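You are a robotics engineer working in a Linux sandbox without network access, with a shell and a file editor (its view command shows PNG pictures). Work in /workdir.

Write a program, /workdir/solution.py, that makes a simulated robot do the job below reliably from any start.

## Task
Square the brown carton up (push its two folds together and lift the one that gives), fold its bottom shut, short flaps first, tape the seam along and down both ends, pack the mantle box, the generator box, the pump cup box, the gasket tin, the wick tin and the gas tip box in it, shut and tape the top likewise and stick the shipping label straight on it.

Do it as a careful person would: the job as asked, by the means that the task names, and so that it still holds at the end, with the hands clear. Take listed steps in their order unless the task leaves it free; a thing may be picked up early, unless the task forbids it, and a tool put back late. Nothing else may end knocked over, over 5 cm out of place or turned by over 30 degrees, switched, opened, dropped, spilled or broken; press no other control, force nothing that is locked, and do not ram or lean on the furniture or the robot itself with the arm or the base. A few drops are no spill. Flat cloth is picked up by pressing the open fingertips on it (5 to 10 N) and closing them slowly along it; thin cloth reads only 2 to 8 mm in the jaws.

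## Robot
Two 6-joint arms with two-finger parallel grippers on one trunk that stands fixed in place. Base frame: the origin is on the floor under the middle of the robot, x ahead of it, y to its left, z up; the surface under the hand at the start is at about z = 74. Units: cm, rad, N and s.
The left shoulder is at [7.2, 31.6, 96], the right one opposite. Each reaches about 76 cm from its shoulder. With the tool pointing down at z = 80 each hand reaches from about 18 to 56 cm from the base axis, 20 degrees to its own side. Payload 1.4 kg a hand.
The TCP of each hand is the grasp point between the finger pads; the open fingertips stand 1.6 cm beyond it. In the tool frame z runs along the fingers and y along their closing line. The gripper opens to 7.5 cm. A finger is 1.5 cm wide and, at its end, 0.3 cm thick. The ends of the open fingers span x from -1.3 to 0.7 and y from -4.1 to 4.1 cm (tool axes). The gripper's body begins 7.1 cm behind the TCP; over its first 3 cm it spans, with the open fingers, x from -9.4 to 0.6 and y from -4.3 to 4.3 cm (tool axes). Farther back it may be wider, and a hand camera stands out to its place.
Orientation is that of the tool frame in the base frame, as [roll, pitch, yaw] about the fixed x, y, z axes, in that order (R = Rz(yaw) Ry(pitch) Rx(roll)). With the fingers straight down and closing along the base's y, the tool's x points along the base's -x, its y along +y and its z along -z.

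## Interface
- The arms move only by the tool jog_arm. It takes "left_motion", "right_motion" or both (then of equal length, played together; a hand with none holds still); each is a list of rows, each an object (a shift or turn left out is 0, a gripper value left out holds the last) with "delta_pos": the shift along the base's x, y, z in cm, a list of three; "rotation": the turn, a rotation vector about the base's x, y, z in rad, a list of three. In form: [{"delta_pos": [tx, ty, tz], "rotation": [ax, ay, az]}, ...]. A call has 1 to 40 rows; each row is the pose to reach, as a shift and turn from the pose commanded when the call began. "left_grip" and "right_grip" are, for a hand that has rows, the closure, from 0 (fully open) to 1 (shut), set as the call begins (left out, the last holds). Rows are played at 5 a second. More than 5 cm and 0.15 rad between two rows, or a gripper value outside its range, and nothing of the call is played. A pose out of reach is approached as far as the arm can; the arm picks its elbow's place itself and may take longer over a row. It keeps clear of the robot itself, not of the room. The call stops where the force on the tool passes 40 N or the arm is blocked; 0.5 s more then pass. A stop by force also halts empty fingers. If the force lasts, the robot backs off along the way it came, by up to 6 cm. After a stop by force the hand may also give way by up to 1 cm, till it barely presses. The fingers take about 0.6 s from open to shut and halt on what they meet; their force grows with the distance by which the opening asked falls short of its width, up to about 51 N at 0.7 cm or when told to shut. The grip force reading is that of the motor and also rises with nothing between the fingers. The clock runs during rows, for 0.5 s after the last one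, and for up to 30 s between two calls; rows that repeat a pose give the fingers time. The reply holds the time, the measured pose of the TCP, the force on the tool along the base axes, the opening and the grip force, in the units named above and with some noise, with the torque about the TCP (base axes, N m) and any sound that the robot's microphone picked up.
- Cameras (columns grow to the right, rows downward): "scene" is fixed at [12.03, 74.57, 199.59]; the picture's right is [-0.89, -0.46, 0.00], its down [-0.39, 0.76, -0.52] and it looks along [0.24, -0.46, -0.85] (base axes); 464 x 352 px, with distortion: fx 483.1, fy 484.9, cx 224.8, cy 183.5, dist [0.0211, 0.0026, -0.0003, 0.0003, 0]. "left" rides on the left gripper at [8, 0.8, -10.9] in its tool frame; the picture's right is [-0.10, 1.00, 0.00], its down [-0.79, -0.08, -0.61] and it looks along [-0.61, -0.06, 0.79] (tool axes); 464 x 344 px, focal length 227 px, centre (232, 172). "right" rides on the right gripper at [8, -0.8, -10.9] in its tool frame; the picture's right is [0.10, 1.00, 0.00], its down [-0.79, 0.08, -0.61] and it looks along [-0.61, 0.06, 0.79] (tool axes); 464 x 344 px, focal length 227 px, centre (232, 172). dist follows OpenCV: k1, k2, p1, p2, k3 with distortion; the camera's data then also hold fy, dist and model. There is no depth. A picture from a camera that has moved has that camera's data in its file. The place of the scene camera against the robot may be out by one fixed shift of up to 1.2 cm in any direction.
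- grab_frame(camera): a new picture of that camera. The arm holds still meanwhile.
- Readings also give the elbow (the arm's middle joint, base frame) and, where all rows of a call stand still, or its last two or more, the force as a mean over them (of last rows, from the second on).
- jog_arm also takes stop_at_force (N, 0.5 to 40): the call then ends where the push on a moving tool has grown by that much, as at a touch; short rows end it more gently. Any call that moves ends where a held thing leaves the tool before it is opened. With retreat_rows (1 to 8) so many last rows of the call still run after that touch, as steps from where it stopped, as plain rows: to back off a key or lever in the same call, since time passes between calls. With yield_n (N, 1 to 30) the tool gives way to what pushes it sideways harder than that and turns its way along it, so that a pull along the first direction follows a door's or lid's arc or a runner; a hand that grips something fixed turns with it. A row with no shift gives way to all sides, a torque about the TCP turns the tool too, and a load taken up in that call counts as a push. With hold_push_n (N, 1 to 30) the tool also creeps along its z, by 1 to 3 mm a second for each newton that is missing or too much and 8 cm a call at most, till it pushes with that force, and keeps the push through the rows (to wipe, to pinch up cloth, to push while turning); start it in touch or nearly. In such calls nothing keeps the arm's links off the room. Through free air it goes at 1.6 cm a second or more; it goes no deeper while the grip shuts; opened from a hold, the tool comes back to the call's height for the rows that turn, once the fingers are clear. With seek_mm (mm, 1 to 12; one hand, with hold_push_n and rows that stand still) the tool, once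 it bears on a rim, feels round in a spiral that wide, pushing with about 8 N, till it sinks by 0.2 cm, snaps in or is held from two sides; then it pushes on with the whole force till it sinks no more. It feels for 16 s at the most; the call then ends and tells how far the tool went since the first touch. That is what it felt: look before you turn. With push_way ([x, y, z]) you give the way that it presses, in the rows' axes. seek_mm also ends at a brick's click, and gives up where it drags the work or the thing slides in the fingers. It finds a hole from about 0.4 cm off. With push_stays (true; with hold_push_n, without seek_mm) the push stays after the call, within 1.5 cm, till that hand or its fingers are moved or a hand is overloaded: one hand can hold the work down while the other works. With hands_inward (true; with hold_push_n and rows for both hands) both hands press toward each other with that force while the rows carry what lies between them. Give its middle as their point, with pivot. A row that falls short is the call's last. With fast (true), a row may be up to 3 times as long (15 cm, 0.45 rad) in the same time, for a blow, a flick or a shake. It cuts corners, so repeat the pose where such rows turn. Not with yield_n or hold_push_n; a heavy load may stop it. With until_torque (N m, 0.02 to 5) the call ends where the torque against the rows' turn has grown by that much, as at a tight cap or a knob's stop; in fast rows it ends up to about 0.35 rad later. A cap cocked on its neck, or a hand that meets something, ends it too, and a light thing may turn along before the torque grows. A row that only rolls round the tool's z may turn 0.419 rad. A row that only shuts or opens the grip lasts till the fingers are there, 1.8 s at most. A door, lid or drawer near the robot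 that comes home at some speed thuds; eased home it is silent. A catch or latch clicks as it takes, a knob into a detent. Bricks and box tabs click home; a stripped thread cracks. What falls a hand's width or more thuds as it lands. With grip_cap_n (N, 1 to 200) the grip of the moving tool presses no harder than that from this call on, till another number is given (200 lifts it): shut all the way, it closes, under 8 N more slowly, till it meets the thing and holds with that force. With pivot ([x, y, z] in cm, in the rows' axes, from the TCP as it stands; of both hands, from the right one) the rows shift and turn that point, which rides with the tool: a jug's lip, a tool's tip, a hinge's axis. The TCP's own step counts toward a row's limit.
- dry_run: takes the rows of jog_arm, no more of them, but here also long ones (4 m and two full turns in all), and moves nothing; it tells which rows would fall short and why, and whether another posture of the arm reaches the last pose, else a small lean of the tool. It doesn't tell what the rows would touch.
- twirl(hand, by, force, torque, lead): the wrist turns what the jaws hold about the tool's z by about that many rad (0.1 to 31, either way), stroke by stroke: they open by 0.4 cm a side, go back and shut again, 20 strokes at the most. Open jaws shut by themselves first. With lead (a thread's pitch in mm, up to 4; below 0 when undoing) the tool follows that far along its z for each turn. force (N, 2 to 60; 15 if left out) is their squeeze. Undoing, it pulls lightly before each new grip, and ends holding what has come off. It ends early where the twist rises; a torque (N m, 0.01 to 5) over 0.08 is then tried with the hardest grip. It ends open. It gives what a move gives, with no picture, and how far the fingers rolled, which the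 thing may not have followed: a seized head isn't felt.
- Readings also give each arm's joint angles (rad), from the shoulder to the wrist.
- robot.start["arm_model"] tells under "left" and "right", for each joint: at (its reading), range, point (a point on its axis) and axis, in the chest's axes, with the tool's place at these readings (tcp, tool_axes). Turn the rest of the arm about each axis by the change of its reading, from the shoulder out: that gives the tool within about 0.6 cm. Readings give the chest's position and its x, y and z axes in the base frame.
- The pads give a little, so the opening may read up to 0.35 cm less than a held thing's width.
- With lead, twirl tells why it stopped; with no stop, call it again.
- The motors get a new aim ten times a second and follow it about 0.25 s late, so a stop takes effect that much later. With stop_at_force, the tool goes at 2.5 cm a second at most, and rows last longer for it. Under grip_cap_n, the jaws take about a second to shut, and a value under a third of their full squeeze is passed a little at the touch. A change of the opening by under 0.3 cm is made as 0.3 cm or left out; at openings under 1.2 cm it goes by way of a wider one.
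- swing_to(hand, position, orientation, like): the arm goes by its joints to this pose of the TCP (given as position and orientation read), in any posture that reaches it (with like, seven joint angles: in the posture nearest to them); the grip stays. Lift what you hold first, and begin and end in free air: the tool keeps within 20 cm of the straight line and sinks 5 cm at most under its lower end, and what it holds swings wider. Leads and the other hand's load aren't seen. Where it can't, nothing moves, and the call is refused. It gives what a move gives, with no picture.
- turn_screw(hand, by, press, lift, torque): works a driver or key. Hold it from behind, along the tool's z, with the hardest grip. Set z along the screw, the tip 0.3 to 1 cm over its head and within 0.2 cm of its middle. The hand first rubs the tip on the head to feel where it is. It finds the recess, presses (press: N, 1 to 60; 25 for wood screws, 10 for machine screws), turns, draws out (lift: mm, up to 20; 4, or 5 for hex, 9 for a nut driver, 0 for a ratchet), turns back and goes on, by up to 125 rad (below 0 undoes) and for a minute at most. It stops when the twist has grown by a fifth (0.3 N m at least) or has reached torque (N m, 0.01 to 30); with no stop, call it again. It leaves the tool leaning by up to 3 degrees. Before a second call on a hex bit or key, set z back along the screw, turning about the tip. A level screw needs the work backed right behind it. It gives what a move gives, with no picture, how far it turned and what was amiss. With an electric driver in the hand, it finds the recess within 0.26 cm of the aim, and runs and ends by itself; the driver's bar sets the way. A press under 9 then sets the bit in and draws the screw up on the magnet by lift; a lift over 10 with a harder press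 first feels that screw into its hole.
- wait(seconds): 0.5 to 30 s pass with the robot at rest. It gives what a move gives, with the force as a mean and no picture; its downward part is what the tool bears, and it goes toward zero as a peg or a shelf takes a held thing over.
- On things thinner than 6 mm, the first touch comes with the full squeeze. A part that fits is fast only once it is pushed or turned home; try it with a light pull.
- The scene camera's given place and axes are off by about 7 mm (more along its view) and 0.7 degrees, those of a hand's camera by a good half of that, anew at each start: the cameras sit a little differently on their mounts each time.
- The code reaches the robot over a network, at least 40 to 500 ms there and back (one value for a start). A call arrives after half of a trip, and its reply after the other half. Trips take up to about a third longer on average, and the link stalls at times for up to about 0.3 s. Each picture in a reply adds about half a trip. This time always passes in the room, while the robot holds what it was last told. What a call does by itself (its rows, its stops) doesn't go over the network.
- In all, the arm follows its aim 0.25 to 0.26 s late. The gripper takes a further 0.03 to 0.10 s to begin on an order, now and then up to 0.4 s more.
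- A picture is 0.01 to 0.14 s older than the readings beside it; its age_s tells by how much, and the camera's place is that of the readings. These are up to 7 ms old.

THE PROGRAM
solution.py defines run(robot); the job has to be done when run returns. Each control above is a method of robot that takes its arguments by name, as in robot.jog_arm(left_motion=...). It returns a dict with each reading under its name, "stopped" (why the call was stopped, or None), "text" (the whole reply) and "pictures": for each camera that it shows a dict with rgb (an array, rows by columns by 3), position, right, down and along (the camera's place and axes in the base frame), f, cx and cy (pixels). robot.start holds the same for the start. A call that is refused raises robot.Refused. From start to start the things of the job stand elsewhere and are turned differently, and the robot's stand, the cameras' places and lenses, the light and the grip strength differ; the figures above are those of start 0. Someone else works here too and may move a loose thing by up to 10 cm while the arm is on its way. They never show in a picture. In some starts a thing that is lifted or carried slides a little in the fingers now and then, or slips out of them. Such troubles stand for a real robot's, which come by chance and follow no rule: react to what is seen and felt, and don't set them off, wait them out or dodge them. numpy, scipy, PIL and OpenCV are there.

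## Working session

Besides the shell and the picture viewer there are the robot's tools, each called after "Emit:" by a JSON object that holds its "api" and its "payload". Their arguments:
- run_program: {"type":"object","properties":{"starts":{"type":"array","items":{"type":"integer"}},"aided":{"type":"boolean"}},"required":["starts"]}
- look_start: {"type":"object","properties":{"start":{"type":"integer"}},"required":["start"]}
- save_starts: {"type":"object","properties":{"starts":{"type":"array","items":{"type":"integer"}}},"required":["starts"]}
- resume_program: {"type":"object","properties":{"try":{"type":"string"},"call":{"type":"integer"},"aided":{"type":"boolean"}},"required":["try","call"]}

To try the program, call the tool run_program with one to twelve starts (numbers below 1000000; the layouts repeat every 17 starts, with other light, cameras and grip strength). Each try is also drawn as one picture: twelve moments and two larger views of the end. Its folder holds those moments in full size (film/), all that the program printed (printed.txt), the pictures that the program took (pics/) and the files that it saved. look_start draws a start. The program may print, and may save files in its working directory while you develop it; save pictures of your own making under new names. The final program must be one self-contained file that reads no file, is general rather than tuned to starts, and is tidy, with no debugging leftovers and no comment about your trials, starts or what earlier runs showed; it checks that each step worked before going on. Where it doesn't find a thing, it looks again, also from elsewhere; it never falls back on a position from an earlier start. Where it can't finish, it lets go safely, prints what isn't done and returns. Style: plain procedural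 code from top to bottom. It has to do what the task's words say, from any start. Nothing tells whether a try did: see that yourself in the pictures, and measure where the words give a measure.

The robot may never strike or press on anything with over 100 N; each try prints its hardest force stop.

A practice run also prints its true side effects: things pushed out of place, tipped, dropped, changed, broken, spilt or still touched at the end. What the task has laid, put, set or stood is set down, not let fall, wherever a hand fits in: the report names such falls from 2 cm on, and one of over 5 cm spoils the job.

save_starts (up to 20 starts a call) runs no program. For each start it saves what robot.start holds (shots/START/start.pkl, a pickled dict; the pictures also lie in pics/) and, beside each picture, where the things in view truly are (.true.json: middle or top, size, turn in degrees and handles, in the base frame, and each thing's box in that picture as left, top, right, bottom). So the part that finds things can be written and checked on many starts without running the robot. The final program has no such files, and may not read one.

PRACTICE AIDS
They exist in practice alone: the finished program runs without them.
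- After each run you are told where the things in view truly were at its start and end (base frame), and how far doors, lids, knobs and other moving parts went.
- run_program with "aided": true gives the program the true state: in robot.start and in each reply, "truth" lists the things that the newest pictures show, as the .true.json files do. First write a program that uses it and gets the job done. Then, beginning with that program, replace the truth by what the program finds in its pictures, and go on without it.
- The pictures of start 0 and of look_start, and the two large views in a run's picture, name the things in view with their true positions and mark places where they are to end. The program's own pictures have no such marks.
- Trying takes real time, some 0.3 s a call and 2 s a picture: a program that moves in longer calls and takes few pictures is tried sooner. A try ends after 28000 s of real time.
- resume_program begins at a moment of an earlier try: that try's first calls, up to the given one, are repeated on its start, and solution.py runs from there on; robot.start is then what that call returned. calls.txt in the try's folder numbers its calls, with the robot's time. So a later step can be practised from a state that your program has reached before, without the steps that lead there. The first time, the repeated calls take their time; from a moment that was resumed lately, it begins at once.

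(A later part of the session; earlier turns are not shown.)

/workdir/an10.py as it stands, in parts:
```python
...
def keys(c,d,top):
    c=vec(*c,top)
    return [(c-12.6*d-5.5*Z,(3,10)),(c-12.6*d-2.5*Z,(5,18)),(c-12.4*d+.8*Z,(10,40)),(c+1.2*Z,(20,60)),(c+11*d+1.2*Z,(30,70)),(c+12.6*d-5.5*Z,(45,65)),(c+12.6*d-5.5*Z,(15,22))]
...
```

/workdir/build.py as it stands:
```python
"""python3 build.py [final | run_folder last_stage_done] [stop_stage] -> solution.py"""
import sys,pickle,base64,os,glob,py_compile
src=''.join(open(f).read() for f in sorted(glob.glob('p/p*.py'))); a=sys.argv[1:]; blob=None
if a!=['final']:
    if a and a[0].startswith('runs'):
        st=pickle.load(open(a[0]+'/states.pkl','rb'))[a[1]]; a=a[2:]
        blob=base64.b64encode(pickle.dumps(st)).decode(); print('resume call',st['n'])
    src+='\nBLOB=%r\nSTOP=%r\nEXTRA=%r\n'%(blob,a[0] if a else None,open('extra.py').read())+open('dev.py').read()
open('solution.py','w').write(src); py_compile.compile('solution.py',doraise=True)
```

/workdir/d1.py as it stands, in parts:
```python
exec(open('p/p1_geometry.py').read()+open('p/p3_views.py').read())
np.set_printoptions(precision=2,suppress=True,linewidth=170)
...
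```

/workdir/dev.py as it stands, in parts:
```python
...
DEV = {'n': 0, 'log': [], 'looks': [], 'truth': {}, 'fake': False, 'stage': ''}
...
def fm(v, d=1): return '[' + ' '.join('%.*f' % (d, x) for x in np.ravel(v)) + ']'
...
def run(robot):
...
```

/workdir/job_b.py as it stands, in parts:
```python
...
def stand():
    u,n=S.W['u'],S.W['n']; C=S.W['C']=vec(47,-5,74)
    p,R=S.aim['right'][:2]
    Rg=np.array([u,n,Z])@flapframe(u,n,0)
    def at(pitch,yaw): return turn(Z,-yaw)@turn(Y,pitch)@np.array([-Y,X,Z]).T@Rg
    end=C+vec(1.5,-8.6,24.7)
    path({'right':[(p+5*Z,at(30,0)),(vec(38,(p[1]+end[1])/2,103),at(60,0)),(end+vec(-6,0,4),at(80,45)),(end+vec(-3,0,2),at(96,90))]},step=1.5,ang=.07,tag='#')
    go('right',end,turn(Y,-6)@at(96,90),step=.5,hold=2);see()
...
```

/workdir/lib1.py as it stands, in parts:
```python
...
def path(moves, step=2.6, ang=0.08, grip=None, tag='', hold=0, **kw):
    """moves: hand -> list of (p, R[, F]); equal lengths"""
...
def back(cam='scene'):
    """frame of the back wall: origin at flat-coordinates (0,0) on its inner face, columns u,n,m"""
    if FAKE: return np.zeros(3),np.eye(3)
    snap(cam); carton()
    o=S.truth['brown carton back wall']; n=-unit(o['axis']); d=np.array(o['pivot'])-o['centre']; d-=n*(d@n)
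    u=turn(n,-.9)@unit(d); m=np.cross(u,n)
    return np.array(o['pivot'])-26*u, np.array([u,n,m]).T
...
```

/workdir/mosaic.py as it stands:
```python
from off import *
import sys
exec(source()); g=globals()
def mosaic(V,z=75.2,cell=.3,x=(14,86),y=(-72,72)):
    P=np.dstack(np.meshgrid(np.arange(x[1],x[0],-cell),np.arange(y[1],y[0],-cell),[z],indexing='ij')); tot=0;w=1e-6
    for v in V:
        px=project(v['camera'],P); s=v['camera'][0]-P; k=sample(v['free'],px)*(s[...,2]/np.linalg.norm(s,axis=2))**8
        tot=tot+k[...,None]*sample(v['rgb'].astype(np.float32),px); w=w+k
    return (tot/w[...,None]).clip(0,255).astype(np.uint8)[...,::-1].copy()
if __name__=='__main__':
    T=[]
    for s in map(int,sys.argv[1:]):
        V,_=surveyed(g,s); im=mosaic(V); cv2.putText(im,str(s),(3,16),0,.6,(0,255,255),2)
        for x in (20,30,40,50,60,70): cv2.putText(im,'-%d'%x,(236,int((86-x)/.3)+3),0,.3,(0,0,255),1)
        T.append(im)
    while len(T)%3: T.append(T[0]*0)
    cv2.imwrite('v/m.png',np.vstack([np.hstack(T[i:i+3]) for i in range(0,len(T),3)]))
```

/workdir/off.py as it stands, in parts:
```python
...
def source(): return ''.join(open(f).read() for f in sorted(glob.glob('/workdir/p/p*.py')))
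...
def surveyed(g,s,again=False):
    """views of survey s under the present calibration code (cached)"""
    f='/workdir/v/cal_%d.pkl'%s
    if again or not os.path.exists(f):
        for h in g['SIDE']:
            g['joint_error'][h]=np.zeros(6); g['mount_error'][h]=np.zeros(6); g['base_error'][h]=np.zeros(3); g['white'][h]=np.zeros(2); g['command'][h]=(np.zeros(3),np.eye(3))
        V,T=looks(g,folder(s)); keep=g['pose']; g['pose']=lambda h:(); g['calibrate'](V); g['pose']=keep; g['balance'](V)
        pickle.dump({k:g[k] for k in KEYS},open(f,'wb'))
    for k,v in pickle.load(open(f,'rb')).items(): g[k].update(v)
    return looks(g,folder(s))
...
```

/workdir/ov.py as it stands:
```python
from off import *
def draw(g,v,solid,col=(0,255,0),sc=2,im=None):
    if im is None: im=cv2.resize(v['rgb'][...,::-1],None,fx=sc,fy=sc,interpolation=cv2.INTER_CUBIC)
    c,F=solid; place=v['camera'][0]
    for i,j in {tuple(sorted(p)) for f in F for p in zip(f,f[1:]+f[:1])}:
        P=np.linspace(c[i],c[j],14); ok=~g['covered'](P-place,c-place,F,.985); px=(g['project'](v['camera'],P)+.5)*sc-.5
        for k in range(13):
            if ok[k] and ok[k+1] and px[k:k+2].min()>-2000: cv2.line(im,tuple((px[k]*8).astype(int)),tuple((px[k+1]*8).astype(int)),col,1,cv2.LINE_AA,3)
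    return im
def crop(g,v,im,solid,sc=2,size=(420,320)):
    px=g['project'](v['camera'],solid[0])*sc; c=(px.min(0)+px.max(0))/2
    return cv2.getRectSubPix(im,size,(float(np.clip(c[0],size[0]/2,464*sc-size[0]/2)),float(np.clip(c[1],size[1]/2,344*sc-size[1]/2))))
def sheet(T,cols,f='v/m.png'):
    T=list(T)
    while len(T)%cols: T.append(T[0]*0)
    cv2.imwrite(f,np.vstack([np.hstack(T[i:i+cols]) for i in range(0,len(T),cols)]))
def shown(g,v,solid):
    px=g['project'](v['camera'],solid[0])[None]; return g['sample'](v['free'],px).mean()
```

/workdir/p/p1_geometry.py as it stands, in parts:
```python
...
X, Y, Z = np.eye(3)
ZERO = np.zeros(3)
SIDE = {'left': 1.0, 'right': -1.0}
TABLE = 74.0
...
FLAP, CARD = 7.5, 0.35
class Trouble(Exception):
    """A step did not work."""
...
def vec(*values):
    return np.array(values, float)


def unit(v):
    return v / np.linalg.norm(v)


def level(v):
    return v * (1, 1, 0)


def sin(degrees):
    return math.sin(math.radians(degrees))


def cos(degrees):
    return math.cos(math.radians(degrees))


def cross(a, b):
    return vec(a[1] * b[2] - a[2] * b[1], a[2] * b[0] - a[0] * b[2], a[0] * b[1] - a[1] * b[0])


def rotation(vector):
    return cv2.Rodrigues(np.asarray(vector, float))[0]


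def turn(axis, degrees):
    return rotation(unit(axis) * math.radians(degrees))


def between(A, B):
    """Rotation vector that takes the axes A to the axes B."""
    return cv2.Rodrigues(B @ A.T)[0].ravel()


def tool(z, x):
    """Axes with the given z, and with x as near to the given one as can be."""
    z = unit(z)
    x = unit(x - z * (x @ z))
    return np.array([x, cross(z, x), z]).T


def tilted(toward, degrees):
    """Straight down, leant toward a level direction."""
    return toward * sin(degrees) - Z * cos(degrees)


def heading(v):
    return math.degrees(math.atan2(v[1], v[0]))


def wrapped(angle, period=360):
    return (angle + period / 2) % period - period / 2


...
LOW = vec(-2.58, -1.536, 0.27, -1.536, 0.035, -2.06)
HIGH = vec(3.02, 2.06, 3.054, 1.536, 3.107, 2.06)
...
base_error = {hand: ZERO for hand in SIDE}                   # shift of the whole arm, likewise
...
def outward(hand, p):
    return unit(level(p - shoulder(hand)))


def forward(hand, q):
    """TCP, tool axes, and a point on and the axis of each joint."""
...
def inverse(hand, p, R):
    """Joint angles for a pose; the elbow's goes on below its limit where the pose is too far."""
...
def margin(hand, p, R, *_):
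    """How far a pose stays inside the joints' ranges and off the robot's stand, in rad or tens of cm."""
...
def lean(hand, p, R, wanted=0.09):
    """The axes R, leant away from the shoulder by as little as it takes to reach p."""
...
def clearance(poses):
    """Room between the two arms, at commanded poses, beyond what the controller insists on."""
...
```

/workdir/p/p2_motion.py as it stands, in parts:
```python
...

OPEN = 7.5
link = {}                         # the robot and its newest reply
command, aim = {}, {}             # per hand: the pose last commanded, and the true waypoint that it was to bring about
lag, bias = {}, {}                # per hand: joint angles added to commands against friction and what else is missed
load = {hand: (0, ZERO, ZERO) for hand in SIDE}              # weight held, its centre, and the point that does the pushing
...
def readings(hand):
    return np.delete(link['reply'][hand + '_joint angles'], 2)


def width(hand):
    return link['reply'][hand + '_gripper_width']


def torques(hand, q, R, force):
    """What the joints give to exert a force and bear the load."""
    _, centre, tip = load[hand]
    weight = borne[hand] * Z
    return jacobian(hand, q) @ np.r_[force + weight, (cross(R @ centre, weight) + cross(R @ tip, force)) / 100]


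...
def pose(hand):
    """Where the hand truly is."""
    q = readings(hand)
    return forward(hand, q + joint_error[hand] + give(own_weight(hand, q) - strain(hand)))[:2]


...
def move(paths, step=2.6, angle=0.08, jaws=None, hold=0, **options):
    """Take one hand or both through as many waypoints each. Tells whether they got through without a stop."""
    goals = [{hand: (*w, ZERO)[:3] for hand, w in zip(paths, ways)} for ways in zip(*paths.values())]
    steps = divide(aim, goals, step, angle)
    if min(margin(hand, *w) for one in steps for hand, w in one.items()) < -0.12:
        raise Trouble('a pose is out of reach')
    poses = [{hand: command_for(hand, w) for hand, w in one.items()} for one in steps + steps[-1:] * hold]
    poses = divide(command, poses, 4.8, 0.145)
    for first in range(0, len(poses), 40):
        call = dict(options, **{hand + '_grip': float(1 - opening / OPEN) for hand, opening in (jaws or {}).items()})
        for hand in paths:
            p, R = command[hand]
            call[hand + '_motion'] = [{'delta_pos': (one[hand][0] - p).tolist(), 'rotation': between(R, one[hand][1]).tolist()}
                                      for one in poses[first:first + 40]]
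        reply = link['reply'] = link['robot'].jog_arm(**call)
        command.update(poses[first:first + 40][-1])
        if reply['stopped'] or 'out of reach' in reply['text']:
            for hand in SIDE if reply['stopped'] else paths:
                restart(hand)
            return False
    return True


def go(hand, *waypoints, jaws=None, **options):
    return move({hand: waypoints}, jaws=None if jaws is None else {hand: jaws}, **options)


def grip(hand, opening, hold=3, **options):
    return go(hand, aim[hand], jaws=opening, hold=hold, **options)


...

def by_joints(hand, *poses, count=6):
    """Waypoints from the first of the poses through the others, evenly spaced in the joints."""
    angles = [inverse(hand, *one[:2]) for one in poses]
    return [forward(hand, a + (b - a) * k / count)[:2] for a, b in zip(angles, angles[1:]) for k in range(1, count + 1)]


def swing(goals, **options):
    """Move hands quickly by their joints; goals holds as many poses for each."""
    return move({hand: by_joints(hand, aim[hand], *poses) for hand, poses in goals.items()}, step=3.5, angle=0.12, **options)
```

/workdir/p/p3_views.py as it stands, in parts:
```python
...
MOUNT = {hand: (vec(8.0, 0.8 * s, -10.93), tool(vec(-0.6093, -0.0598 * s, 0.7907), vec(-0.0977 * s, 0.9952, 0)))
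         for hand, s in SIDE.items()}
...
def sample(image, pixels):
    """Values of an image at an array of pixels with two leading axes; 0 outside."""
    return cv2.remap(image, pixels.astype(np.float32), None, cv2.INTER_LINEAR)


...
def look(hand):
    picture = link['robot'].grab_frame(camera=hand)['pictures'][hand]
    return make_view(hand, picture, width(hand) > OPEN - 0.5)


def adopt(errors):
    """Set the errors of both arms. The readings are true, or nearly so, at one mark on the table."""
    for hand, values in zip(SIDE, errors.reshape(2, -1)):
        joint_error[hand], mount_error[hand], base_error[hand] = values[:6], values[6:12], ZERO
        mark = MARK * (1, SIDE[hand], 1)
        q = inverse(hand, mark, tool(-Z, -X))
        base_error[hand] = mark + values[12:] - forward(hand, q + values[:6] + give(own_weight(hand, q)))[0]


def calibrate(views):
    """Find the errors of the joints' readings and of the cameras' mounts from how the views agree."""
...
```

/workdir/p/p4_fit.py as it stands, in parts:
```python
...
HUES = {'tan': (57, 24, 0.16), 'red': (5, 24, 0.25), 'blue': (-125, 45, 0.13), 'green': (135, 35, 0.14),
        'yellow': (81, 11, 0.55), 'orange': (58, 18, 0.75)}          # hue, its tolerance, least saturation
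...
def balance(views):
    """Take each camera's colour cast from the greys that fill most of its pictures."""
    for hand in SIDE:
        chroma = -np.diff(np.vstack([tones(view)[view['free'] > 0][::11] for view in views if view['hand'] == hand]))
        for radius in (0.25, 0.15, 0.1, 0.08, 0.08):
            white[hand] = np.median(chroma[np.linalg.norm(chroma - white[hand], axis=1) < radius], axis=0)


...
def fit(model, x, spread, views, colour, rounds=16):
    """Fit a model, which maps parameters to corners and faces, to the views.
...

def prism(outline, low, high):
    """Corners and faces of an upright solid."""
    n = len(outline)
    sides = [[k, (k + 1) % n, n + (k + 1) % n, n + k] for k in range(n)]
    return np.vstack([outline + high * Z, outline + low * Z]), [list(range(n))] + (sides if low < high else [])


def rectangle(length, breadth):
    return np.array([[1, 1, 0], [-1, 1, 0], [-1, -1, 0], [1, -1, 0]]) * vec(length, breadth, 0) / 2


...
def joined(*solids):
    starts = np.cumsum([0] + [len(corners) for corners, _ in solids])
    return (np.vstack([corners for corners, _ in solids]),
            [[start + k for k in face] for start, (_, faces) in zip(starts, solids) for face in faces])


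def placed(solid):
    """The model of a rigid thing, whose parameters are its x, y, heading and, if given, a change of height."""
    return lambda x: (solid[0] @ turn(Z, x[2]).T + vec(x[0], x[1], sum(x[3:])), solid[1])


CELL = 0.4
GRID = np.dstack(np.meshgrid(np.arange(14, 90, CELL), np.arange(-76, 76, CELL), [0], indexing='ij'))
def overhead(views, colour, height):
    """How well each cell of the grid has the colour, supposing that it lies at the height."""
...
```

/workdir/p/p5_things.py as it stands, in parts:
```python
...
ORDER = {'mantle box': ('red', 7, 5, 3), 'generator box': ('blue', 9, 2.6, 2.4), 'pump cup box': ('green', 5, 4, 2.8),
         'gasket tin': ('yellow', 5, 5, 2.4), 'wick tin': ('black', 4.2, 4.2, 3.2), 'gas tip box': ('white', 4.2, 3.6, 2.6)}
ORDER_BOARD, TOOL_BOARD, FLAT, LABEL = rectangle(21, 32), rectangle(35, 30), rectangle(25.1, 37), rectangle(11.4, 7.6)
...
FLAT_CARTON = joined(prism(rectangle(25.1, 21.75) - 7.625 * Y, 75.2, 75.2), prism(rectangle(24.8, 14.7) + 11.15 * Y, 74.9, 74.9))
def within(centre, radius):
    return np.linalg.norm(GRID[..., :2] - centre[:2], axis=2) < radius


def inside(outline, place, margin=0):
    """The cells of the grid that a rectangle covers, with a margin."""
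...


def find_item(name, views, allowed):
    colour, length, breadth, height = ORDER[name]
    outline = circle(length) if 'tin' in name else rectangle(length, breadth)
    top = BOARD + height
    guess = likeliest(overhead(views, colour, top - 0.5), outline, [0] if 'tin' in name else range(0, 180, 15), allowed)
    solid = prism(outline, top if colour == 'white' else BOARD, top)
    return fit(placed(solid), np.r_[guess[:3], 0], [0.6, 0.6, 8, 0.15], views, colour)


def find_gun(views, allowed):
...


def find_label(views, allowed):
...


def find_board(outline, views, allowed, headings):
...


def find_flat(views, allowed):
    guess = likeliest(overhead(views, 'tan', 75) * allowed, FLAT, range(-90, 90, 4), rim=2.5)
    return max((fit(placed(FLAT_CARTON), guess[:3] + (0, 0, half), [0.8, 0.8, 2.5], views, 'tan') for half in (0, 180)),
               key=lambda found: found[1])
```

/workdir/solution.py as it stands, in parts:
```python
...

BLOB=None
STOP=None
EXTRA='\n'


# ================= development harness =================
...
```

```bash
cd /workdir
python3 - <<'EOF'
def sub(f,a,b):
    s=open(f).read(); assert s.count(a)==1,(f,a,s.count(a)); open(f,'w').write(s.replace(a,b))
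f='p/p5_things.py'
sub(f,"""    return fit(placed(solid), np.r_[guess[:3], 0], [0.6, 0.6, 8, 0.15], views, colour)
""","""    return best_fit(placed(solid), [np.r_[guess[:2], guess[2] + quarter, 0] for quarter in (0, 90)[:1 + (0 < length - breadth < 1.5)]],
                    [0.6, 0.6, 8, 0.15], views, colour)
""")
sub(f,"""    return max((fit(placed(FLAT_CARTON), guess[:3] + (0, 0, half), [0.8, 0.8, 2.5], views, 'tan') for half in (0, 180)),
               key=lambda found: found[1])
""","""    return best_fit(placed(FLAT_CARTON), [guess[:3], guess[:3] + (0, 0, 180)], [0.8, 0.8, 2.5], views, 'tan')


def sheet_foot(views):
    \"\"\"How near the instruction sheet comes.\"\"\"
    sheet = cv2.erode(overhead(views, 'white', TABLE), np.ones((3, 15))) > 0.5
    return GRID[..., 0][sheet & (np.abs(GRID[..., 1]) < 18) & (GRID[..., 0] > 60)].min(initial=80) - CELL


def open_carton(rim):
    \"\"\"The model of a standing carton: its x, y, heading and shear, and how far its far, near, left and right flaps are folded.\"\"\"
    def model(x):
        ahead, left = direction(x[2]), direction(x[2] + 90 + x[3])
        corners, faces = prism(vec(x[0], x[1], 0) + rectangle(22.6, 15.6)[:, :2] @ (ahead, left), TABLE, rim)
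        flaps = []
        for (i, j), angle, drop in zip(((3, 0), (1, 2), (0, 1), (2, 3)), x[4:], (CARD, CARD, 0, 0)):
            along = unit(corners[j] - corners[i])
            inward = cross(Z, along)
            a, b = corners[[i, j]] + 0.15 * inward - drop * Z + np.outer((0.3 + drop, -0.3 - drop), along)
            reach = FLAP * (Z * cos(angle) + inward * sin(angle))
            flaps.append((np.array([a, b, b + reach, a + reach]), [[0, 1, 2, 3]]))
        return joined((corners, faces[1:]), *flaps)
    return model
""")
sub('p/p4_fit.py','def prism(','''def best_fit(model, starts, spread, views, colour):
    return max((fit(model, x, spread, views, colour) for x in starts), key=lambda found: found[1])


def prism(''')
sub('p/p1_geometry.py','def heading(v):','''def direction(degrees):
    return vec(cos(degrees), sin(degrees), 0)


def heading(v):''')
sub('p/p2_motion.py','def by_joints(','''def tipped(p, R, force=ZERO):
    """The waypoint that puts the fingertips, or the middle between them, at p."""
    return p - R @ TIP, R, force


def leaning(hand, p, R, force=ZERO):
    """The same, with the axes leant as far as reaching there takes."""
    return tipped(p, lean(hand, p - R @ TIP, R), force)


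def both(*stages, **options):
    """Move both hands; each stage is a function that gives a hand's waypoint."""
    return move({hand: [stage(hand) for stage in stages] for hand in SIDE}, **options)


def by_joints(''')
sub('p/p2_motion.py','OPEN = 7.5\n','OPEN = 7.5\nTIP = vec(-0.3, 0, 1.55)          # end of the shut fingers, in the tool\'s axes\n')
sub('p/p3_views.py','def adopt(','''def viewpoint(hand, target, offset):
    """A pose that puts the camera at an offset from the target and shows that clear of the fingers."""
    for nearer in (0, 3, 6, 9, 12):
        place = target + offset - nearer * outward(hand, target + offset)
        sight = tool(target - place, -outward(hand, target) - Z)
        R = turn(sight[:, 1], 17) @ sight
        if margin(hand, place - R @ MOUNT[hand][0], R) > 0.06:
            break
    return place - R @ MOUNT[hand][0], R


def watch(target, hands=SIDE, offset=vec(-16, 19, 26)):
    """Views of a place, each hand's from its own side."""
    swing({hand: [viewpoint(hand, target, offset * (1, SIDE[hand], 1))] for hand in hands}, jaws=dict.fromkeys(hands, OPEN), hold=3)
    return [look(hand) for hand in hands]


def adopt(''')
EOF
cat > p/p6_job.py <<'EOF'


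# ---------------------------------------------------------------- looking round

SURVEY = np.array([[0.89, -0.22, 1.59, 1.32, 2.13, -0.49], [0.68, -0.19, 1.93, 1.4, 2.36, -1.0],
                   [1.0, -0.06, 2.47, 1.24, 2.45, -0.47], [0.62, 0.11, 2.37, -0.23, 2.34, -1.66],
                   [0.08, 0.66, 0.88, 1.41, 1.03, -0.98], [0.34, 0.55, 0.97, 1.18, 1.64, 0.56],
                   [0.08, 0.74, 0.95, 1.42, 0.82, 1.33], [-0.22, 0.34, 1.34, 1.13, 1.52, 1.49],
                   [0.08, 0.56, 1.49, 0.59, 0.85, 1.43], [0.06, -0.27, 2.52, 0.27, 1.02, 1.28],
                   [-0.53, -0.58, 2.1, 1.18, 0.96, 0.71], [-0.38, -0.31, 1.56, 1.35, 1.28, 0.3]])
known = {}                        # where things were seen last, or are expected: x, y, heading and more


def survey():
    views = []
    for q in SURVEY:
        swing({hand: [forward(hand, q)[:2]] for hand in SIDE}, jaws=dict.fromkeys(SIDE, OPEN), hold=3)
        views += [look(hand) for hand in SIDE]
    calibrate(views)
    balance(views)
    take_stock(views)


def take_stock(views):
    def note(name, found):
        known[name] = found[0]

    coloured = [name for name in ORDER if ORDER[name][0] in HUES]
    for name in coloured:
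        note(name, find_item(name, views, GRID[..., 1] > 0))
    middle = np.median([known[name] for name in coloured], axis=0)
    note('order board', find_board(ORDER_BOARD, views, within(middle, 9), range(0, 180, 4)))
    for name in ORDER.keys() - coloured:
        note(name, find_item(name, views, inside(ORDER_BOARD, known['order board'])))
    note('gun', find_gun(views, GRID[..., 1] < 0))
    note('label', find_label(views, within(known['gun'][:2] - (14, 10), 16)))
    note('tool board', find_board(TOOL_BOARD, views, within(known['label'][:2] + (0.5, 8.5), 4), known['label'][2] + np.arange(-6, 7, 2)))
    known['sheet'] = sheet_foot(views)
    known['table edge'] = known['tool board'][0] - 19.5
    note('flat', find_flat(views, room_map() > 0))


def room_map():
    """How far each cell between the boards is from them."""
    between_boards = (GRID[..., 1] > known['tool board'][1]) & (GRID[..., 1] < known['order board'][1])
    free = between_boards & ~inside(ORDER_BOARD, known['order board']) & ~inside(TOOL_BOARD, known['tool board'])
    return CELL * (cv2.distanceTransform(free.astype(np.uint8), cv2.DIST_L2, 5) - cv2.distanceTransform(1 - free.astype(np.uint8), cv2.DIST_L2, 5))


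def free_place(outline, wish, room=1.5):
    """The place beside the wished one where an outline has so much room between the boards, or the most."""
    rim = np.vstack([np.linspace(a, b, 40) for a, b in zip(outline, np.roll(outline, 1, 0))]) @ turn(Z, wish[2]).T
    shifts = np.arange(-20, 20, 0.25)
    cells = (rim[:, :2] + wish[:2] + shifts[:, None, None] * Y[:2] - GRID[0, 0, :2]) / CELL
    rooms = sample(room_map(), cells[..., ::-1]).min(1)
    return wish + shifts[np.argmax(np.minimum(rooms, room) - 0.01 * np.abs(shifts))] * Y


def frame(place, z=0):
    """Middle, forward axis and left axis of something that lies level."""
    return vec(place[0], place[1], z), direction(place[2]), direction(place[2] + 90)


# ---------------------------------------------------------------- squaring the carton

def see_flat():
    for offset in (vec(-14, 19, 33), vec(-20, 14, 38), vec(-8, 22, 30)):
        views = watch(frame(known['flat'], TABLE)[0], offset=offset)
        place, score = fit(placed(FLAT_CARTON), known['flat'], [1.5, 1.5, 4], views, 'tan')
        if score < 0.33:
            place, score = find_flat(views, room_map() > 0)
        if score > 0.33:
            known['flat'] = vec(place[0], place[1], wrapped(place[2]))
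            return known['flat']
    raise Trouble('the flat carton is not to be seen')


def drag_flat(start, goal):
    """Press a finger of each hand on the flat carton and slide it."""
    def press(place, up=0, force=0):
        def waypoint(hand):
            p = frame(place, 75 + up)[0] + turn(Z, place[2] - (start[2] + goal[2]) / 2) @ vec(-1, 11 * SIDE[hand], 0)
            return leaning(hand, p, tool(tilted(outward(hand, p), 22), -X), -force * Z)
        return waypoint
    swing({hand: [press(start, 5)(hand)] for hand in SIDE}, jaws=dict.fromkeys(SIDE, 0))
    both(press(start, 1.2), step=1)
    both(press(start), press(start, 0, 7), step=0.4)
    both(*[press(place, 0, 7) for place in np.linspace(start, goal, 5)], step=0.9, hold=2)
    both(press(goal), press(goal, 6), step=1.5)


def lay_out():
    """Bring the flat carton to where both hands can work on it."""
    for _ in range(5):
        place = see_flat()
        goal = free_place(FLAT, vec(min(51, known['sheet'] - 13.3), place[1], 0))
        if abs(place[0] - goal[0]) < 1 and abs(place[1] - goal[1]) < 1.5 and abs(place[2]) < 4:
            return
        drag_flat(place, goal)
        known['flat'] = goal
    raise Trouble('the flat carton does not slide into place')


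def on_flap(ahead, left, pitch):
    """Axes for jaws that take the flat carton's near flap by its faces."""
    return tool(tilted(ahead, 90 - pitch) * cos(12) + left * sin(12), -left)


def hook_flap():
    """Get a finger of the right hand under the upper layer's long flap while the left holds the carton, and grip it."""
    for _ in range(4):
        middle, ahead, left = frame(known['flat'], TABLE)
        R = on_flap(ahead, left, 33)

        def finger(along, up, force=ZERO, R=R, opening=OPEN):
            return tipped(middle - 6.5 * left + along * ahead + up * Z + (opening / 2 + 0.3) * R[:, 1] * np.sign(R[2, 1]), R, force)

        def pin(aside, up, force=0):
            return leaning('left', middle + (aside - 1.5) * left + 1.5 * ahead + up * Z, tool(0.5 * ahead - 0.75 * left - Z, -ahead), -force * Z)

        swing({'left': [pin(8, 10)], 'right': [finger(-13, 9)]}, jaws={'left': 0, 'right': OPEN})
        move({'left': [pin(0, 3)], 'right': [finger(-14, 2.5)]}, step=1.5)
        move({'left': [pin(0, 0.8), pin(0, 0.8, 12)], 'right': [finger(-14, 0.5), finger(-14, -0.9)]}, step=0.35, hold=1)
        floor = pose('right')[0][2] - finger(0, 0)[0][2]
        go('right', finger(-14, floor), finger(-11, floor), step=0.4)
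        edge = (pose('right')[0] - finger(0, 0)[0]) @ ahead
        go('right', finger(edge + 0.1, floor + 1.4, ahead + Z), finger(edge + 3, floor + 0.9, 4 * ahead + Z), step=0.4)
        depth = (pose('right')[0] - finger(0, 0)[0]) @ ahead
        go('right', finger(depth, floor + 0.7), step=0.4)
        go('left', pin(0, 0.8), pin(0, 4), pin(12, 10), step=2)
        go('right', finger(depth + 1.2, floor + 7.5, R=on_flap(ahead, left, 29), opening=0.4), jaws=0, step=1, hold=4)
        if 0.12 < width('right') < 0.45:
            return
        go('right', finger(depth, floor + 1.5), finger(-14.5, 1.5), finger(-14, 9), jaws=OPEN, step=0.8)
        lay_out()
    raise Trouble('the flap of the flat carton cannot be gripped')


def square_up():
    """Press the two folds toward each other and raise the upper layer, on past square because the card springs back."""
    _, ahead, left = frame(known['flat'])
    far = level(pose('right')[0]) + TABLE * Z + 24.7 * left + 23.8 * ahead            # where the left fold meets the table
    shift = far[1] - free_place(rectangle(25, 22), vec(far[0] - 12.5, min(far[1], 8) - 11, 0))[1] - 11

    def opened(angle, push=0, gap=0, up=0):
        pitch = np.interp(angle, [60, 100], [15, 0])
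        along, normal = np.array([ahead, Z]) @ turn(left, pitch).T
        fold = far - 12.9 * along - np.interp(angle, [35, 90], [0, shift]) * left + CARD * normal
        held = fold - (15 * cos(angle) + 9.5) * left - 12 * along + (15 * sin(angle) + np.interp(angle, [0, 30], [1.8, 1])) * normal
        stop = fold - 2 * along
        force = push * unit(held - stop)
        R = tool(0.4 * ahead - np.interp(angle, [40, 100], [0.05, 0.8]) * left - Z, -ahead)
        tip = stop + (0.4 + gap) * left + R[:, 2] * min(stop[2] - 74.6, 1.7) / -R[2, 2]
        bend = pitch + np.interp(angle, [0, 30, 100, 130], [13, 5, 5, 13])
        return {'left': tipped(tip + up * Z, R, force),
                'right': (held, on_flap(ahead, left, bend), -force - np.interp(angle, [75, 100], [0, 6]) * Z)}.get

    swing({'left': [opened(2, gap=3, up=9)('left')]})
    go('left', opened(2, gap=2.5)('left'), step=1.5)
    go('left', opened(2, gap=-0.5)('left'), step=0.6)
    both(opened(2, 12), step=0.6)
    both(*[opened(angle, push) for angle, push in ((20, 14), (40, 13), (60, 8), (80, 4), (100, 2))], step=0.8)
    both(opened(118, gap=5, up=2), opened(134, gap=10, up=3), step=0.7, hold=2)
    move({'left': [opened(110, gap=12, up=12)('left'), opened(90, gap=16, up=24)('left')],
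          'right': [opened(110)('right'), opened(90)('right')[:2]]}, step=1.2)
    if width('right') < 0.12:
        raise Trouble('the carton slipped from the fingers')


def stand_up():
    """Hang the squared carton from its flap, turn it lengthwise and set it down bottom up."""
    place = free_place(rectangle(28, 16), vec(max(44, known['table edge'] + 12), -5, 0))

    def held(pitch, yaw):
        return turn(Z, -yaw) @ turn(Y, pitch) @ on_flap(X, Y, 0)

    p, end = aim['right'][0], frame(place, 98.7)[0] + vec(1.5, -8.6, 0)
    go('right', (p + 5 * Z, held(30, 0)), (vec(38, (p[1] + end[1]) / 2, 103), held(60, 0)),
       (end + vec(-5, 0, 4), held(80, 45)), (end + vec(-2.5, 0, 2), turn(Y, -3) @ held(96, 90)), step=1.5, angle=0.07)
    go('right', (end, turn(Y, -6) @ held(96, 90)), step=0.5, hold=2)
    known['carton'], known['rim'] = np.r_[place, -12, 0, 0, 0, -5], 91.65


def true_up():
    """With the right flap still held, draw the near wall square from inside."""
    corner = level(pose('right')[0]) + vec(-12.5, 0.7, 96.5)

    def finger(angle, gap=0, up=0):
        return tipped(corner + 11 * direction(angle) + (0.6 + gap) * X + up * Z, tool(vec(0.15, -0.4, -1), Y))

    swing({'left': [finger(80, 3, 8)]}, jaws={'left': 0})
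    go('left', finger(74, 3), step=1.5)
    go('left', finger(108), step=0.6, hold=2)
    go('left', finger(85, 2), step=0.8)
    grip('right', 2.2)
    p, R, _ = aim['right']
    move({'left': [finger(88, 2, 8)], 'right': [(p + vec(-1.5, -1.5, 6), tool(vec(0.5, 0.3, -1), R[:, 0]))]})
    known['carton'][3] = 0
    see_carton([1.5, 1.5, 5, 6, 4, 4, 4, 6])


def see_carton(spread=(1.2, 1.2, 4, 1, 8, 8, 8, 8)):
    """Look where the standing carton is and how its flaps stand."""
    views = watch(frame(known['carton'], known['rim'])[0])
    known['carton'], score = fit(open_carton(known['rim']), known['carton'], spread, views, 'tan', 24)
    return known['carton']


STEPS = [survey, lay_out, hook_flap, square_up, stand_up, true_up]
EOF
cat > fake.py <<'EOF'
"""python3 fake.py [from_stage:]to_stage starts... : IK / clearance check of the job on recorded layouts, with ideal perception"""
from off import *
import sys
src=source()+"\nBLOB=None\nSTOP=None\nEXTRA=''\n"+open('dev.py').read()
span=sys.argv[1].split(':'); S=list(map(int,sys.argv[2:])) or range(17)
for s in S:
    g={'__name__':'job'}; exec(src,g); G=type('G',(),{})(); G.__dict__=g; G.DEV['fake']=True
    f='v/known_%d.pkl'%s
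    if not os.path.exists(f):
        V,T=surveyed(g,s); G.take_stock(V); pickle.dump(G.known,open(f,'wb'))
    for k,v in pickle.load(open('v/cal_%d.pkl'%s,'rb')).items(): g[k].update(v)
    G.known.update(pickle.load(open(f,'rb'))); worst={}
    class Robot:
        start={}
        def __init__(r):
            r.w={h:7.5 for h in G.SIDE}; r.q={h:G.SURVEY[-1] for h in G.SIDE}; r.c={h:G.forward(h,r.q[h])[:2] for h in G.SIDE}; r.start=r.reply()
        def reply(r): return dict({h+'_joint angles':np.insert(r.q[h],2,0) for h in G.SIDE},**{h+'_gripper_width':r.w[h] for h in G.SIDE},stopped=None,text='',clock=0)
        def jog_arm(r,**a):
            H=[h for h in G.SIDE if h+'_motion' in a]; c0=dict(r.c); st=G.DEV['stage']
            for k in range(len(a[H[0]+'_motion'])):
                for h in H:
                    row=a[h+'_motion'][k]; r.c[h]=(c0[h][0]+row['delta_pos'],G.rotation(row['rotation'])@c0[h][1])
                    p,R=r.c[h]; rear=p-G.base_error[h]+np.array([[8,0,-10.9],[-4.4,0,-16.63]])@R.T
                    note(st,'stand',np.hypot(np.maximum(rear[:,0]-21,0),np.maximum(rear[:,2]-83,0)).min()-4.3,h[0]+fm(p,0))
                note(st,'arms',G.clearance(r.c),fm(r.c['left'][0],0)+fm(r.c['right'][0],0))
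            for h in H:
                q=G.inverse(h,*r.c[h]); r.q[h]=q-G.torques(h,q,r.c[h][1],G.aim[h][2])/G.STIFFNESS-G.lag[h]
                if h+'_grip' in a: r.w[h]=max(7.5*(1-a[h+'_grip']),g['HELD'].get(st.rstrip('2'),.27) if a[h+'_grip']>.99 else 0)
            return r.reply()
    def note(st,kind,v,info):
        if v<worst.get((st,kind),(9,))[0]: worst[st,kind]=(v,info,G.DEV['n'])
    cf=G.command_for
    def command_for(h,w):
        q=G.inverse(h,*w[:2]); m=np.minimum(q-G.LOW,G.HIGH-q); m[2]*=.25
        note(G.DEV['stage'],'ik',G.margin(h,*w),h[0]+fm(w[0],0)+'j%d'%(m.argmin()+1)); return cf(h,w)
    g.update(command_for=command_for,HELD={},look=lambda h:{'hand':h},fit=lambda m,x,*a,**k:(np.array(x,float),.6),survey=lambda:None)
    exec(open('fake_extra.py').read(),g)
    G.STEPS[0]=lambda:None; G.STOP=span[-1]; out=[]; g['print']=lambda *a,**k:out.append(' '.join(map(str,a)))
    G.run(Robot()); names=list(dict.fromkeys(k[0] for k in worst)); i0=names.index(span[0]) if len(span)>1 and span[0] in names else 0
    print(s,out[-1][:150],*['| %s %s %.2f %s'%(k[0],k[1],v[0],v[1]) for k,v in worst.items() if v[0]<{'ik':.03,'arms':.7,'stand':.3}[k[1]] and names.index(k[0])>=i0],flush=True)
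EOF
echo "def move_ok(): pass" > fake_extra.py
(OMP_NUM_THREADS=1 python3 fake.py true_up 0 1 2 3 4 5 6 7 8 > v/a.txt 2>&1 &) ; OMP_NUM_THREADS=1 python3 fake.py true_up 9 10 11 12 13 14 15 16 > v/b.txt 2>&1; sleep 20; cat v/a.txt v/b.txt
```

```text
0 FAILED hook_flap 9 Trouble('a pose is out of reach') move:292 < hook_flap:881 | lay_out stand -0.34 l[38 14 75] | hook_flap arms 0.61 [49 11 94][46 -4 93]
1 FAILED true_up 24 Trouble('a pose is out of reach') move:292 < swing:354 < true_up:949 | hook_flap ik -0.11 r[38 -3 77]j3 | hook_flap arms 0.09 [47 6 70][45 -3 78] | hook_flap stand -0.52 r[38 -3 78]
2 DONE 31 0 | hook_flap ik -0.09 r[38 -15 77]j3 | hook_flap stand -0.24 r[38 -15 76] | square_up arms 0.68 [52 2 83][44 -6 88] | true_up arms 0.38 [36 -1 100][44 -14 101]
3 FAILED lay_out 2 Trouble('a pose is out of reach') move:292 < both:343 < drag_flat:844 < lay_out:857 | lay_out arms 0.25 [33 6 93][34 -13 93]
4 DONE 31 0 | lay_out ik -0.00 r[37 -8 76]j3 | lay_out stand -0.94 r[34 -11 74] | hook_flap ik -0.09 r[38 -4 77]j3 | hook_flap stand -0.23 r[38 -4 77] | square_up arms 0.53 [49 13 80][43 4 88] | true_up ik 0.02 l[38 -1 106]j4 | true_up arms 0.51 [39 2 106][45 -15 98]
5 FAILED lay_out 2 Trouble('a pose is out of reach') move:292 < both:343 < drag_flat:844 < lay_out:857 | lay_out ik 0.02 r[30 -20 81]j3
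6 FAILED hook_flap 9 Trouble('a pose is out of reach') move:292 < hook_flap:881 | hook_flap arms 0.20 [49 7 93][46 -7 92]
7 DONE 31 0 | lay_out arms 0.61 [47 2 96][45 -16 95] | lay_out stand -0.08 l[35 0 74] | hook_flap ik -0.11 r[38 -13 77]j3 | hook_flap arms 0.64 [48 2 93][46 -14 92] | hook_flap stand -0.49 r[38 -14 77] | square_up arms -0.65 [52 3 82][44 -5 89] | true_up arms 0.07 [36 -1 100][45 -14 101]
8 FAILED lay_out 2 Trouble('a pose is out of reach') move:292 < both:343 < drag_flat:844 < lay_out:857
9 DONE 31 0 | lay_out stand -0.29 r[36 -20 75] | hook_flap ik -0.10 r[38 -13 77]j3 | hook_flap stand -0.41 r[38 -14 77] | square_up arms -0.29 [53 2 83][44 -4 89] | true_up arms 0.14 [42 1 106][45 -14 98]
10 DONE 31 0 | hook_flap ik -0.03 r[38 -20 77]j3
11 DONE 31 0 | lay_out ik -0.02 l[37 15 76]j3 | lay_out stand -1.24 l[36 16 75] | hook_flap ik -0.09 r[38 -3 77]j3 | hook_flap arms 0.49 [48 6 71][45 -3 78] | hook_flap stand -0.30 r[38 -3 78] | true_up arms -0.10 [41 0 106][45 -14 98]
12 DONE 31 0 | hook_flap ik -0.10 r[38 2 77]j3 | hook_flap arms -0.40 [48 11 70][45 2 79] | hook_flap stand -0.30 r[38 2 78] | true_up arms 0.14 [41 3 106][45 -12 99]
13 DONE 31 0 | hook_flap ik -0.11 r[38 -12 77]j3 | hook_flap arms 0.17 [50 -4 72][45 -12 79] | hook_flap stand -0.52 r[39 -11 78] | square_up arms 0.55 [52 4 82][44 -3 90] | true_up arms -0.03 [41 1 107][47 -14 99]
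14 DONE 31 0 | hook_flap ik -0.11 r[38 -4 77]j3 | hook_flap arms 0.03 [48 4 71][45 -4 79] | hook_flap stand -0.50 r[38 -4 78] | true_up arms 0.37 [41 0 106][46 -14 99]
15 DONE 31 0 | hook_flap ik -0.12 r[38 -5 77]j3 | hook_flap arms 0.26 [49 4 71][45 -4 79] | hook_flap stand -0.54 r[38 -4 78] | true_up arms 0.37 [37 -2 100][46 -14 101]
16 FAILED hook_flap 9 Trouble('a pose is out of reach') move:292 < hook_flap:881 | lay_out ik 0.01 r[38 -19 77]j3 | lay_out stand -1.07 r[37 -20 75] | hook_flap arms 0.46 [49 -1 92][47 -14 91]
```

```bash
cd /workdir && cat > extra.py <<'EOF'
def scan():
    rng=np.random.default_rng(1); out=[]; h='right'
    go('left',(vec(25,45,105),tool(vec(.3,0,-1),-X)))
    go(h,(vec(45,-15,92),tool(vec(1,.2,-.8),-Y)))
    p0,R0=command[h]
    while len(out)<110:
        pitch,head,roll=rng.uniform(12,60),rng.uniform(-10,50),rng.choice([-90,90,0,-90,45,-45])+rng.uniform(-15,15)
        z=tilted(direction(head),90-pitch); R=turn(z,roll)@tool(z,-Z); y,zz=rng.uniform(-22,4),rng.uniform(75,86)
        xs=np.arange(46,22.5,-.6); ok=[min(np.minimum(q-LOW,HIGH-q))>.03 for q in (inverse(h,vec(x,y,zz),R) for x in xs)]
        m=[margin(h,vec(x,y,zz),R) for x in xs]
        if not any(o and a<-.2 for o,a in zip(ok,m)) or max(m)<.05: continue
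        xs=[x for x,o in zip(xs,ok) if o]
        r=link['robot'].r.dry_run(right_motion=[{'delta_pos':(vec(x,y,zz)-p0).tolist(),'rotation':between(R0,R).tolist()} for x in xs])
        out.append((xs,y,zz,R,r['text']))
    pickle.dump(out,open('scan.pkl','wb'))
STEPS=[scan]
EOF
python3 build.py
```

```text
(no output)
```

Emit:
{"api": "run_program", "payload": {"starts": [1], "aided": true}}

```text
start 1: the program ran to its end; ended at 35 s after 112 calls; force stops 0; side effects: none; picture: runs/115_start1/film.png
truly, at the start (base frame, cm): brown carton middle [51.4, 10.1, 74.2], turned -88.0 degrees; mantle box middle [43.4, 39.2, 76.7], turned 67.0 degrees; brown carton inside top [46.9, 9.9, 81.8], turned -88.0 degrees; generator box middle [63.7, 32.1, 76.4], turned 68.0 degrees; pump cup box middle [47.1, 49.1, 76.6], turned 72.0 degrees; gasket tin middle [53.0, 35.1, 76.4], turned 67.0 degrees; wick tin middle [56.9, 45.4, 76.8], turned 72.0 degrees; gas tip box middle [67.6, 42.4, 76.5], turned 72.0 degrees; shipping label middle [54.4, -39.9, 82.7], turned -89.0 degrees; brown carton back bottom flap middle [43.0, -5.2, 75.1], turned to 0.0 degrees (shut 90.0, open 0.0); brown carton front bottom flap middle [42.5, 9.8, 74.2], turned to 0.0 degrees (shut 90.0, open 0.0); brown carton left bottom flap middle [42.8, 13.3, 74.8], turned to 0.0 degrees (shut 90.0, open 0.0); brown carton back wall middle [51.9, -4.9, 75.1], turned to 178.0 degrees (shut 90.0, open 0.0); brown carton left wall middle [51.3, 13.6, 74.8], turned to 2.0 degrees (shut 90.0, open 0.0); brown carton back top flap middle [60.7, -4.7, 75.1], turned to 0.0 degrees (shut 90.0, open 0.0); red tape gun middle [53.5, -24.4, 78.1], turned 1.0 degrees
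truly, at the end (base frame, cm): brown carton middle [51.4, 10.1, 74.2], turned -88.0 degrees; mantle box middle [43.4, 39.2, 76.7], turned 67.0 degrees; brown carton inside top [46.9, 9.9, 81.8], turned -88.0 degrees; generator box middle [63.7, 32.1, 76.4], turned 68.0 degrees; pump cup box middle [47.1, 49.1, 76.6], turned 72.0 degrees; gasket tin middle [53.0, 35.1, 76.4], turned 67.0 degrees; wick tin middle [56.9, 45.4, 76.8], turned 72.0 degrees; gas tip box middle [67.6, 42.4, 76.5], turned 72.0 degrees; shipping label middle [54.4, -39.9, 82.7], turned -89.0 degrees; brown carton right bottom flap middle [43.5, -8.7, 74.4], turned to -0.0 degrees (shut 90.0, open 0.0); brown carton back bottom flap middle [43.0, -5.2, 75.1], turned to 0.0 degrees (shut 90.0, open 0.0); red tape gun middle [53.5, -24.4, 78.1], turned 1.0 degrees; brown carton right wall middle [52.0, -8.5, 74.4], turned to 2.0 degrees (shut 90.0, open 0.0); brown carton back wall middle [51.9, -4.9, 75.1], turned to 178.0 degrees (shut 90.0, open 0.0); brown carton right top flap middle [60.5, -8.2, 74.4], turned to -0.0 degrees (shut 90.0, open 0.0); brown carton back top flap middle [60.7, -4.7, 75.1], turned to 0.0 degrees (shut 90.0, open 0.0)
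truly, parts that move: brown carton back bottom flap turns from 90 (shut) to 0 (open) degrees: 0 at the start, 0 to 0 on the way, 0 at the end; brown carton front bottom flap turns from 90 (shut) to 0 (open) degrees: 0 at the start, 0 to 0 on the way, 0 at the end; brown carton left bottom flap turns from 90 (shut) to 0 (open) degrees: 0 at the start, 0 to 0 on the way, 0 at the end; brown carton back wall turns from 90 (shut) to 0 (open) degrees: 178 at the start, 178 to 178 on the way, 178 at the end; brown carton left wall turns from 90 (shut) to 0 (open) degrees: 2 at the start, 2 to 2 on the way, 2 at the end; brown carton back top flap turns from 90 (shut) to 0 (open) degrees: 0 at the start, 0 to 0 on the way, 0 at the end; brown carton right bottom flap turns from 90 (shut) to 0 (open) degrees: -0 at the start, -0 to -0 on the way, -0 at the end; brown carton right wall turns from 90 (shut) to 0 (open) degrees: 2 at the start, 2 to 2 on the way, 2 at the end
-- scan 0
DONE 2 7.2
```

```bash
cd /workdir && cat > t.py <<'EOF'
from off import *
import re
exec(source())
O=pickle.load(open('runs/115_start1/scan.pkl','rb'))
print(O[0][4][:600]); print(O[5][4][:600])
EOF
python3 t.py
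```

```text
right hand would fall short: row 29, 30, 31, 32, 33, 34, 35, 36, 37, 38, 39, 40 (row 29: the arm would meet the robot's body; short by 0.7 cm and 0.0 rad; no clear posture reaches the last pose from here)
right hand would fall short: row 12, 13, 14, 15, 16, 17, 18, 19, 20, 21, 22, 23, 24, 25, 26, 27, 28, 29, 30, 31, 32, 33, 34, 35, 36, 37, 38, 39, 40 (row 12: the arm would meet the robot's body; short by 0.8 cm and 0.0 rad; no clear posture reaches the last pose from here)
```

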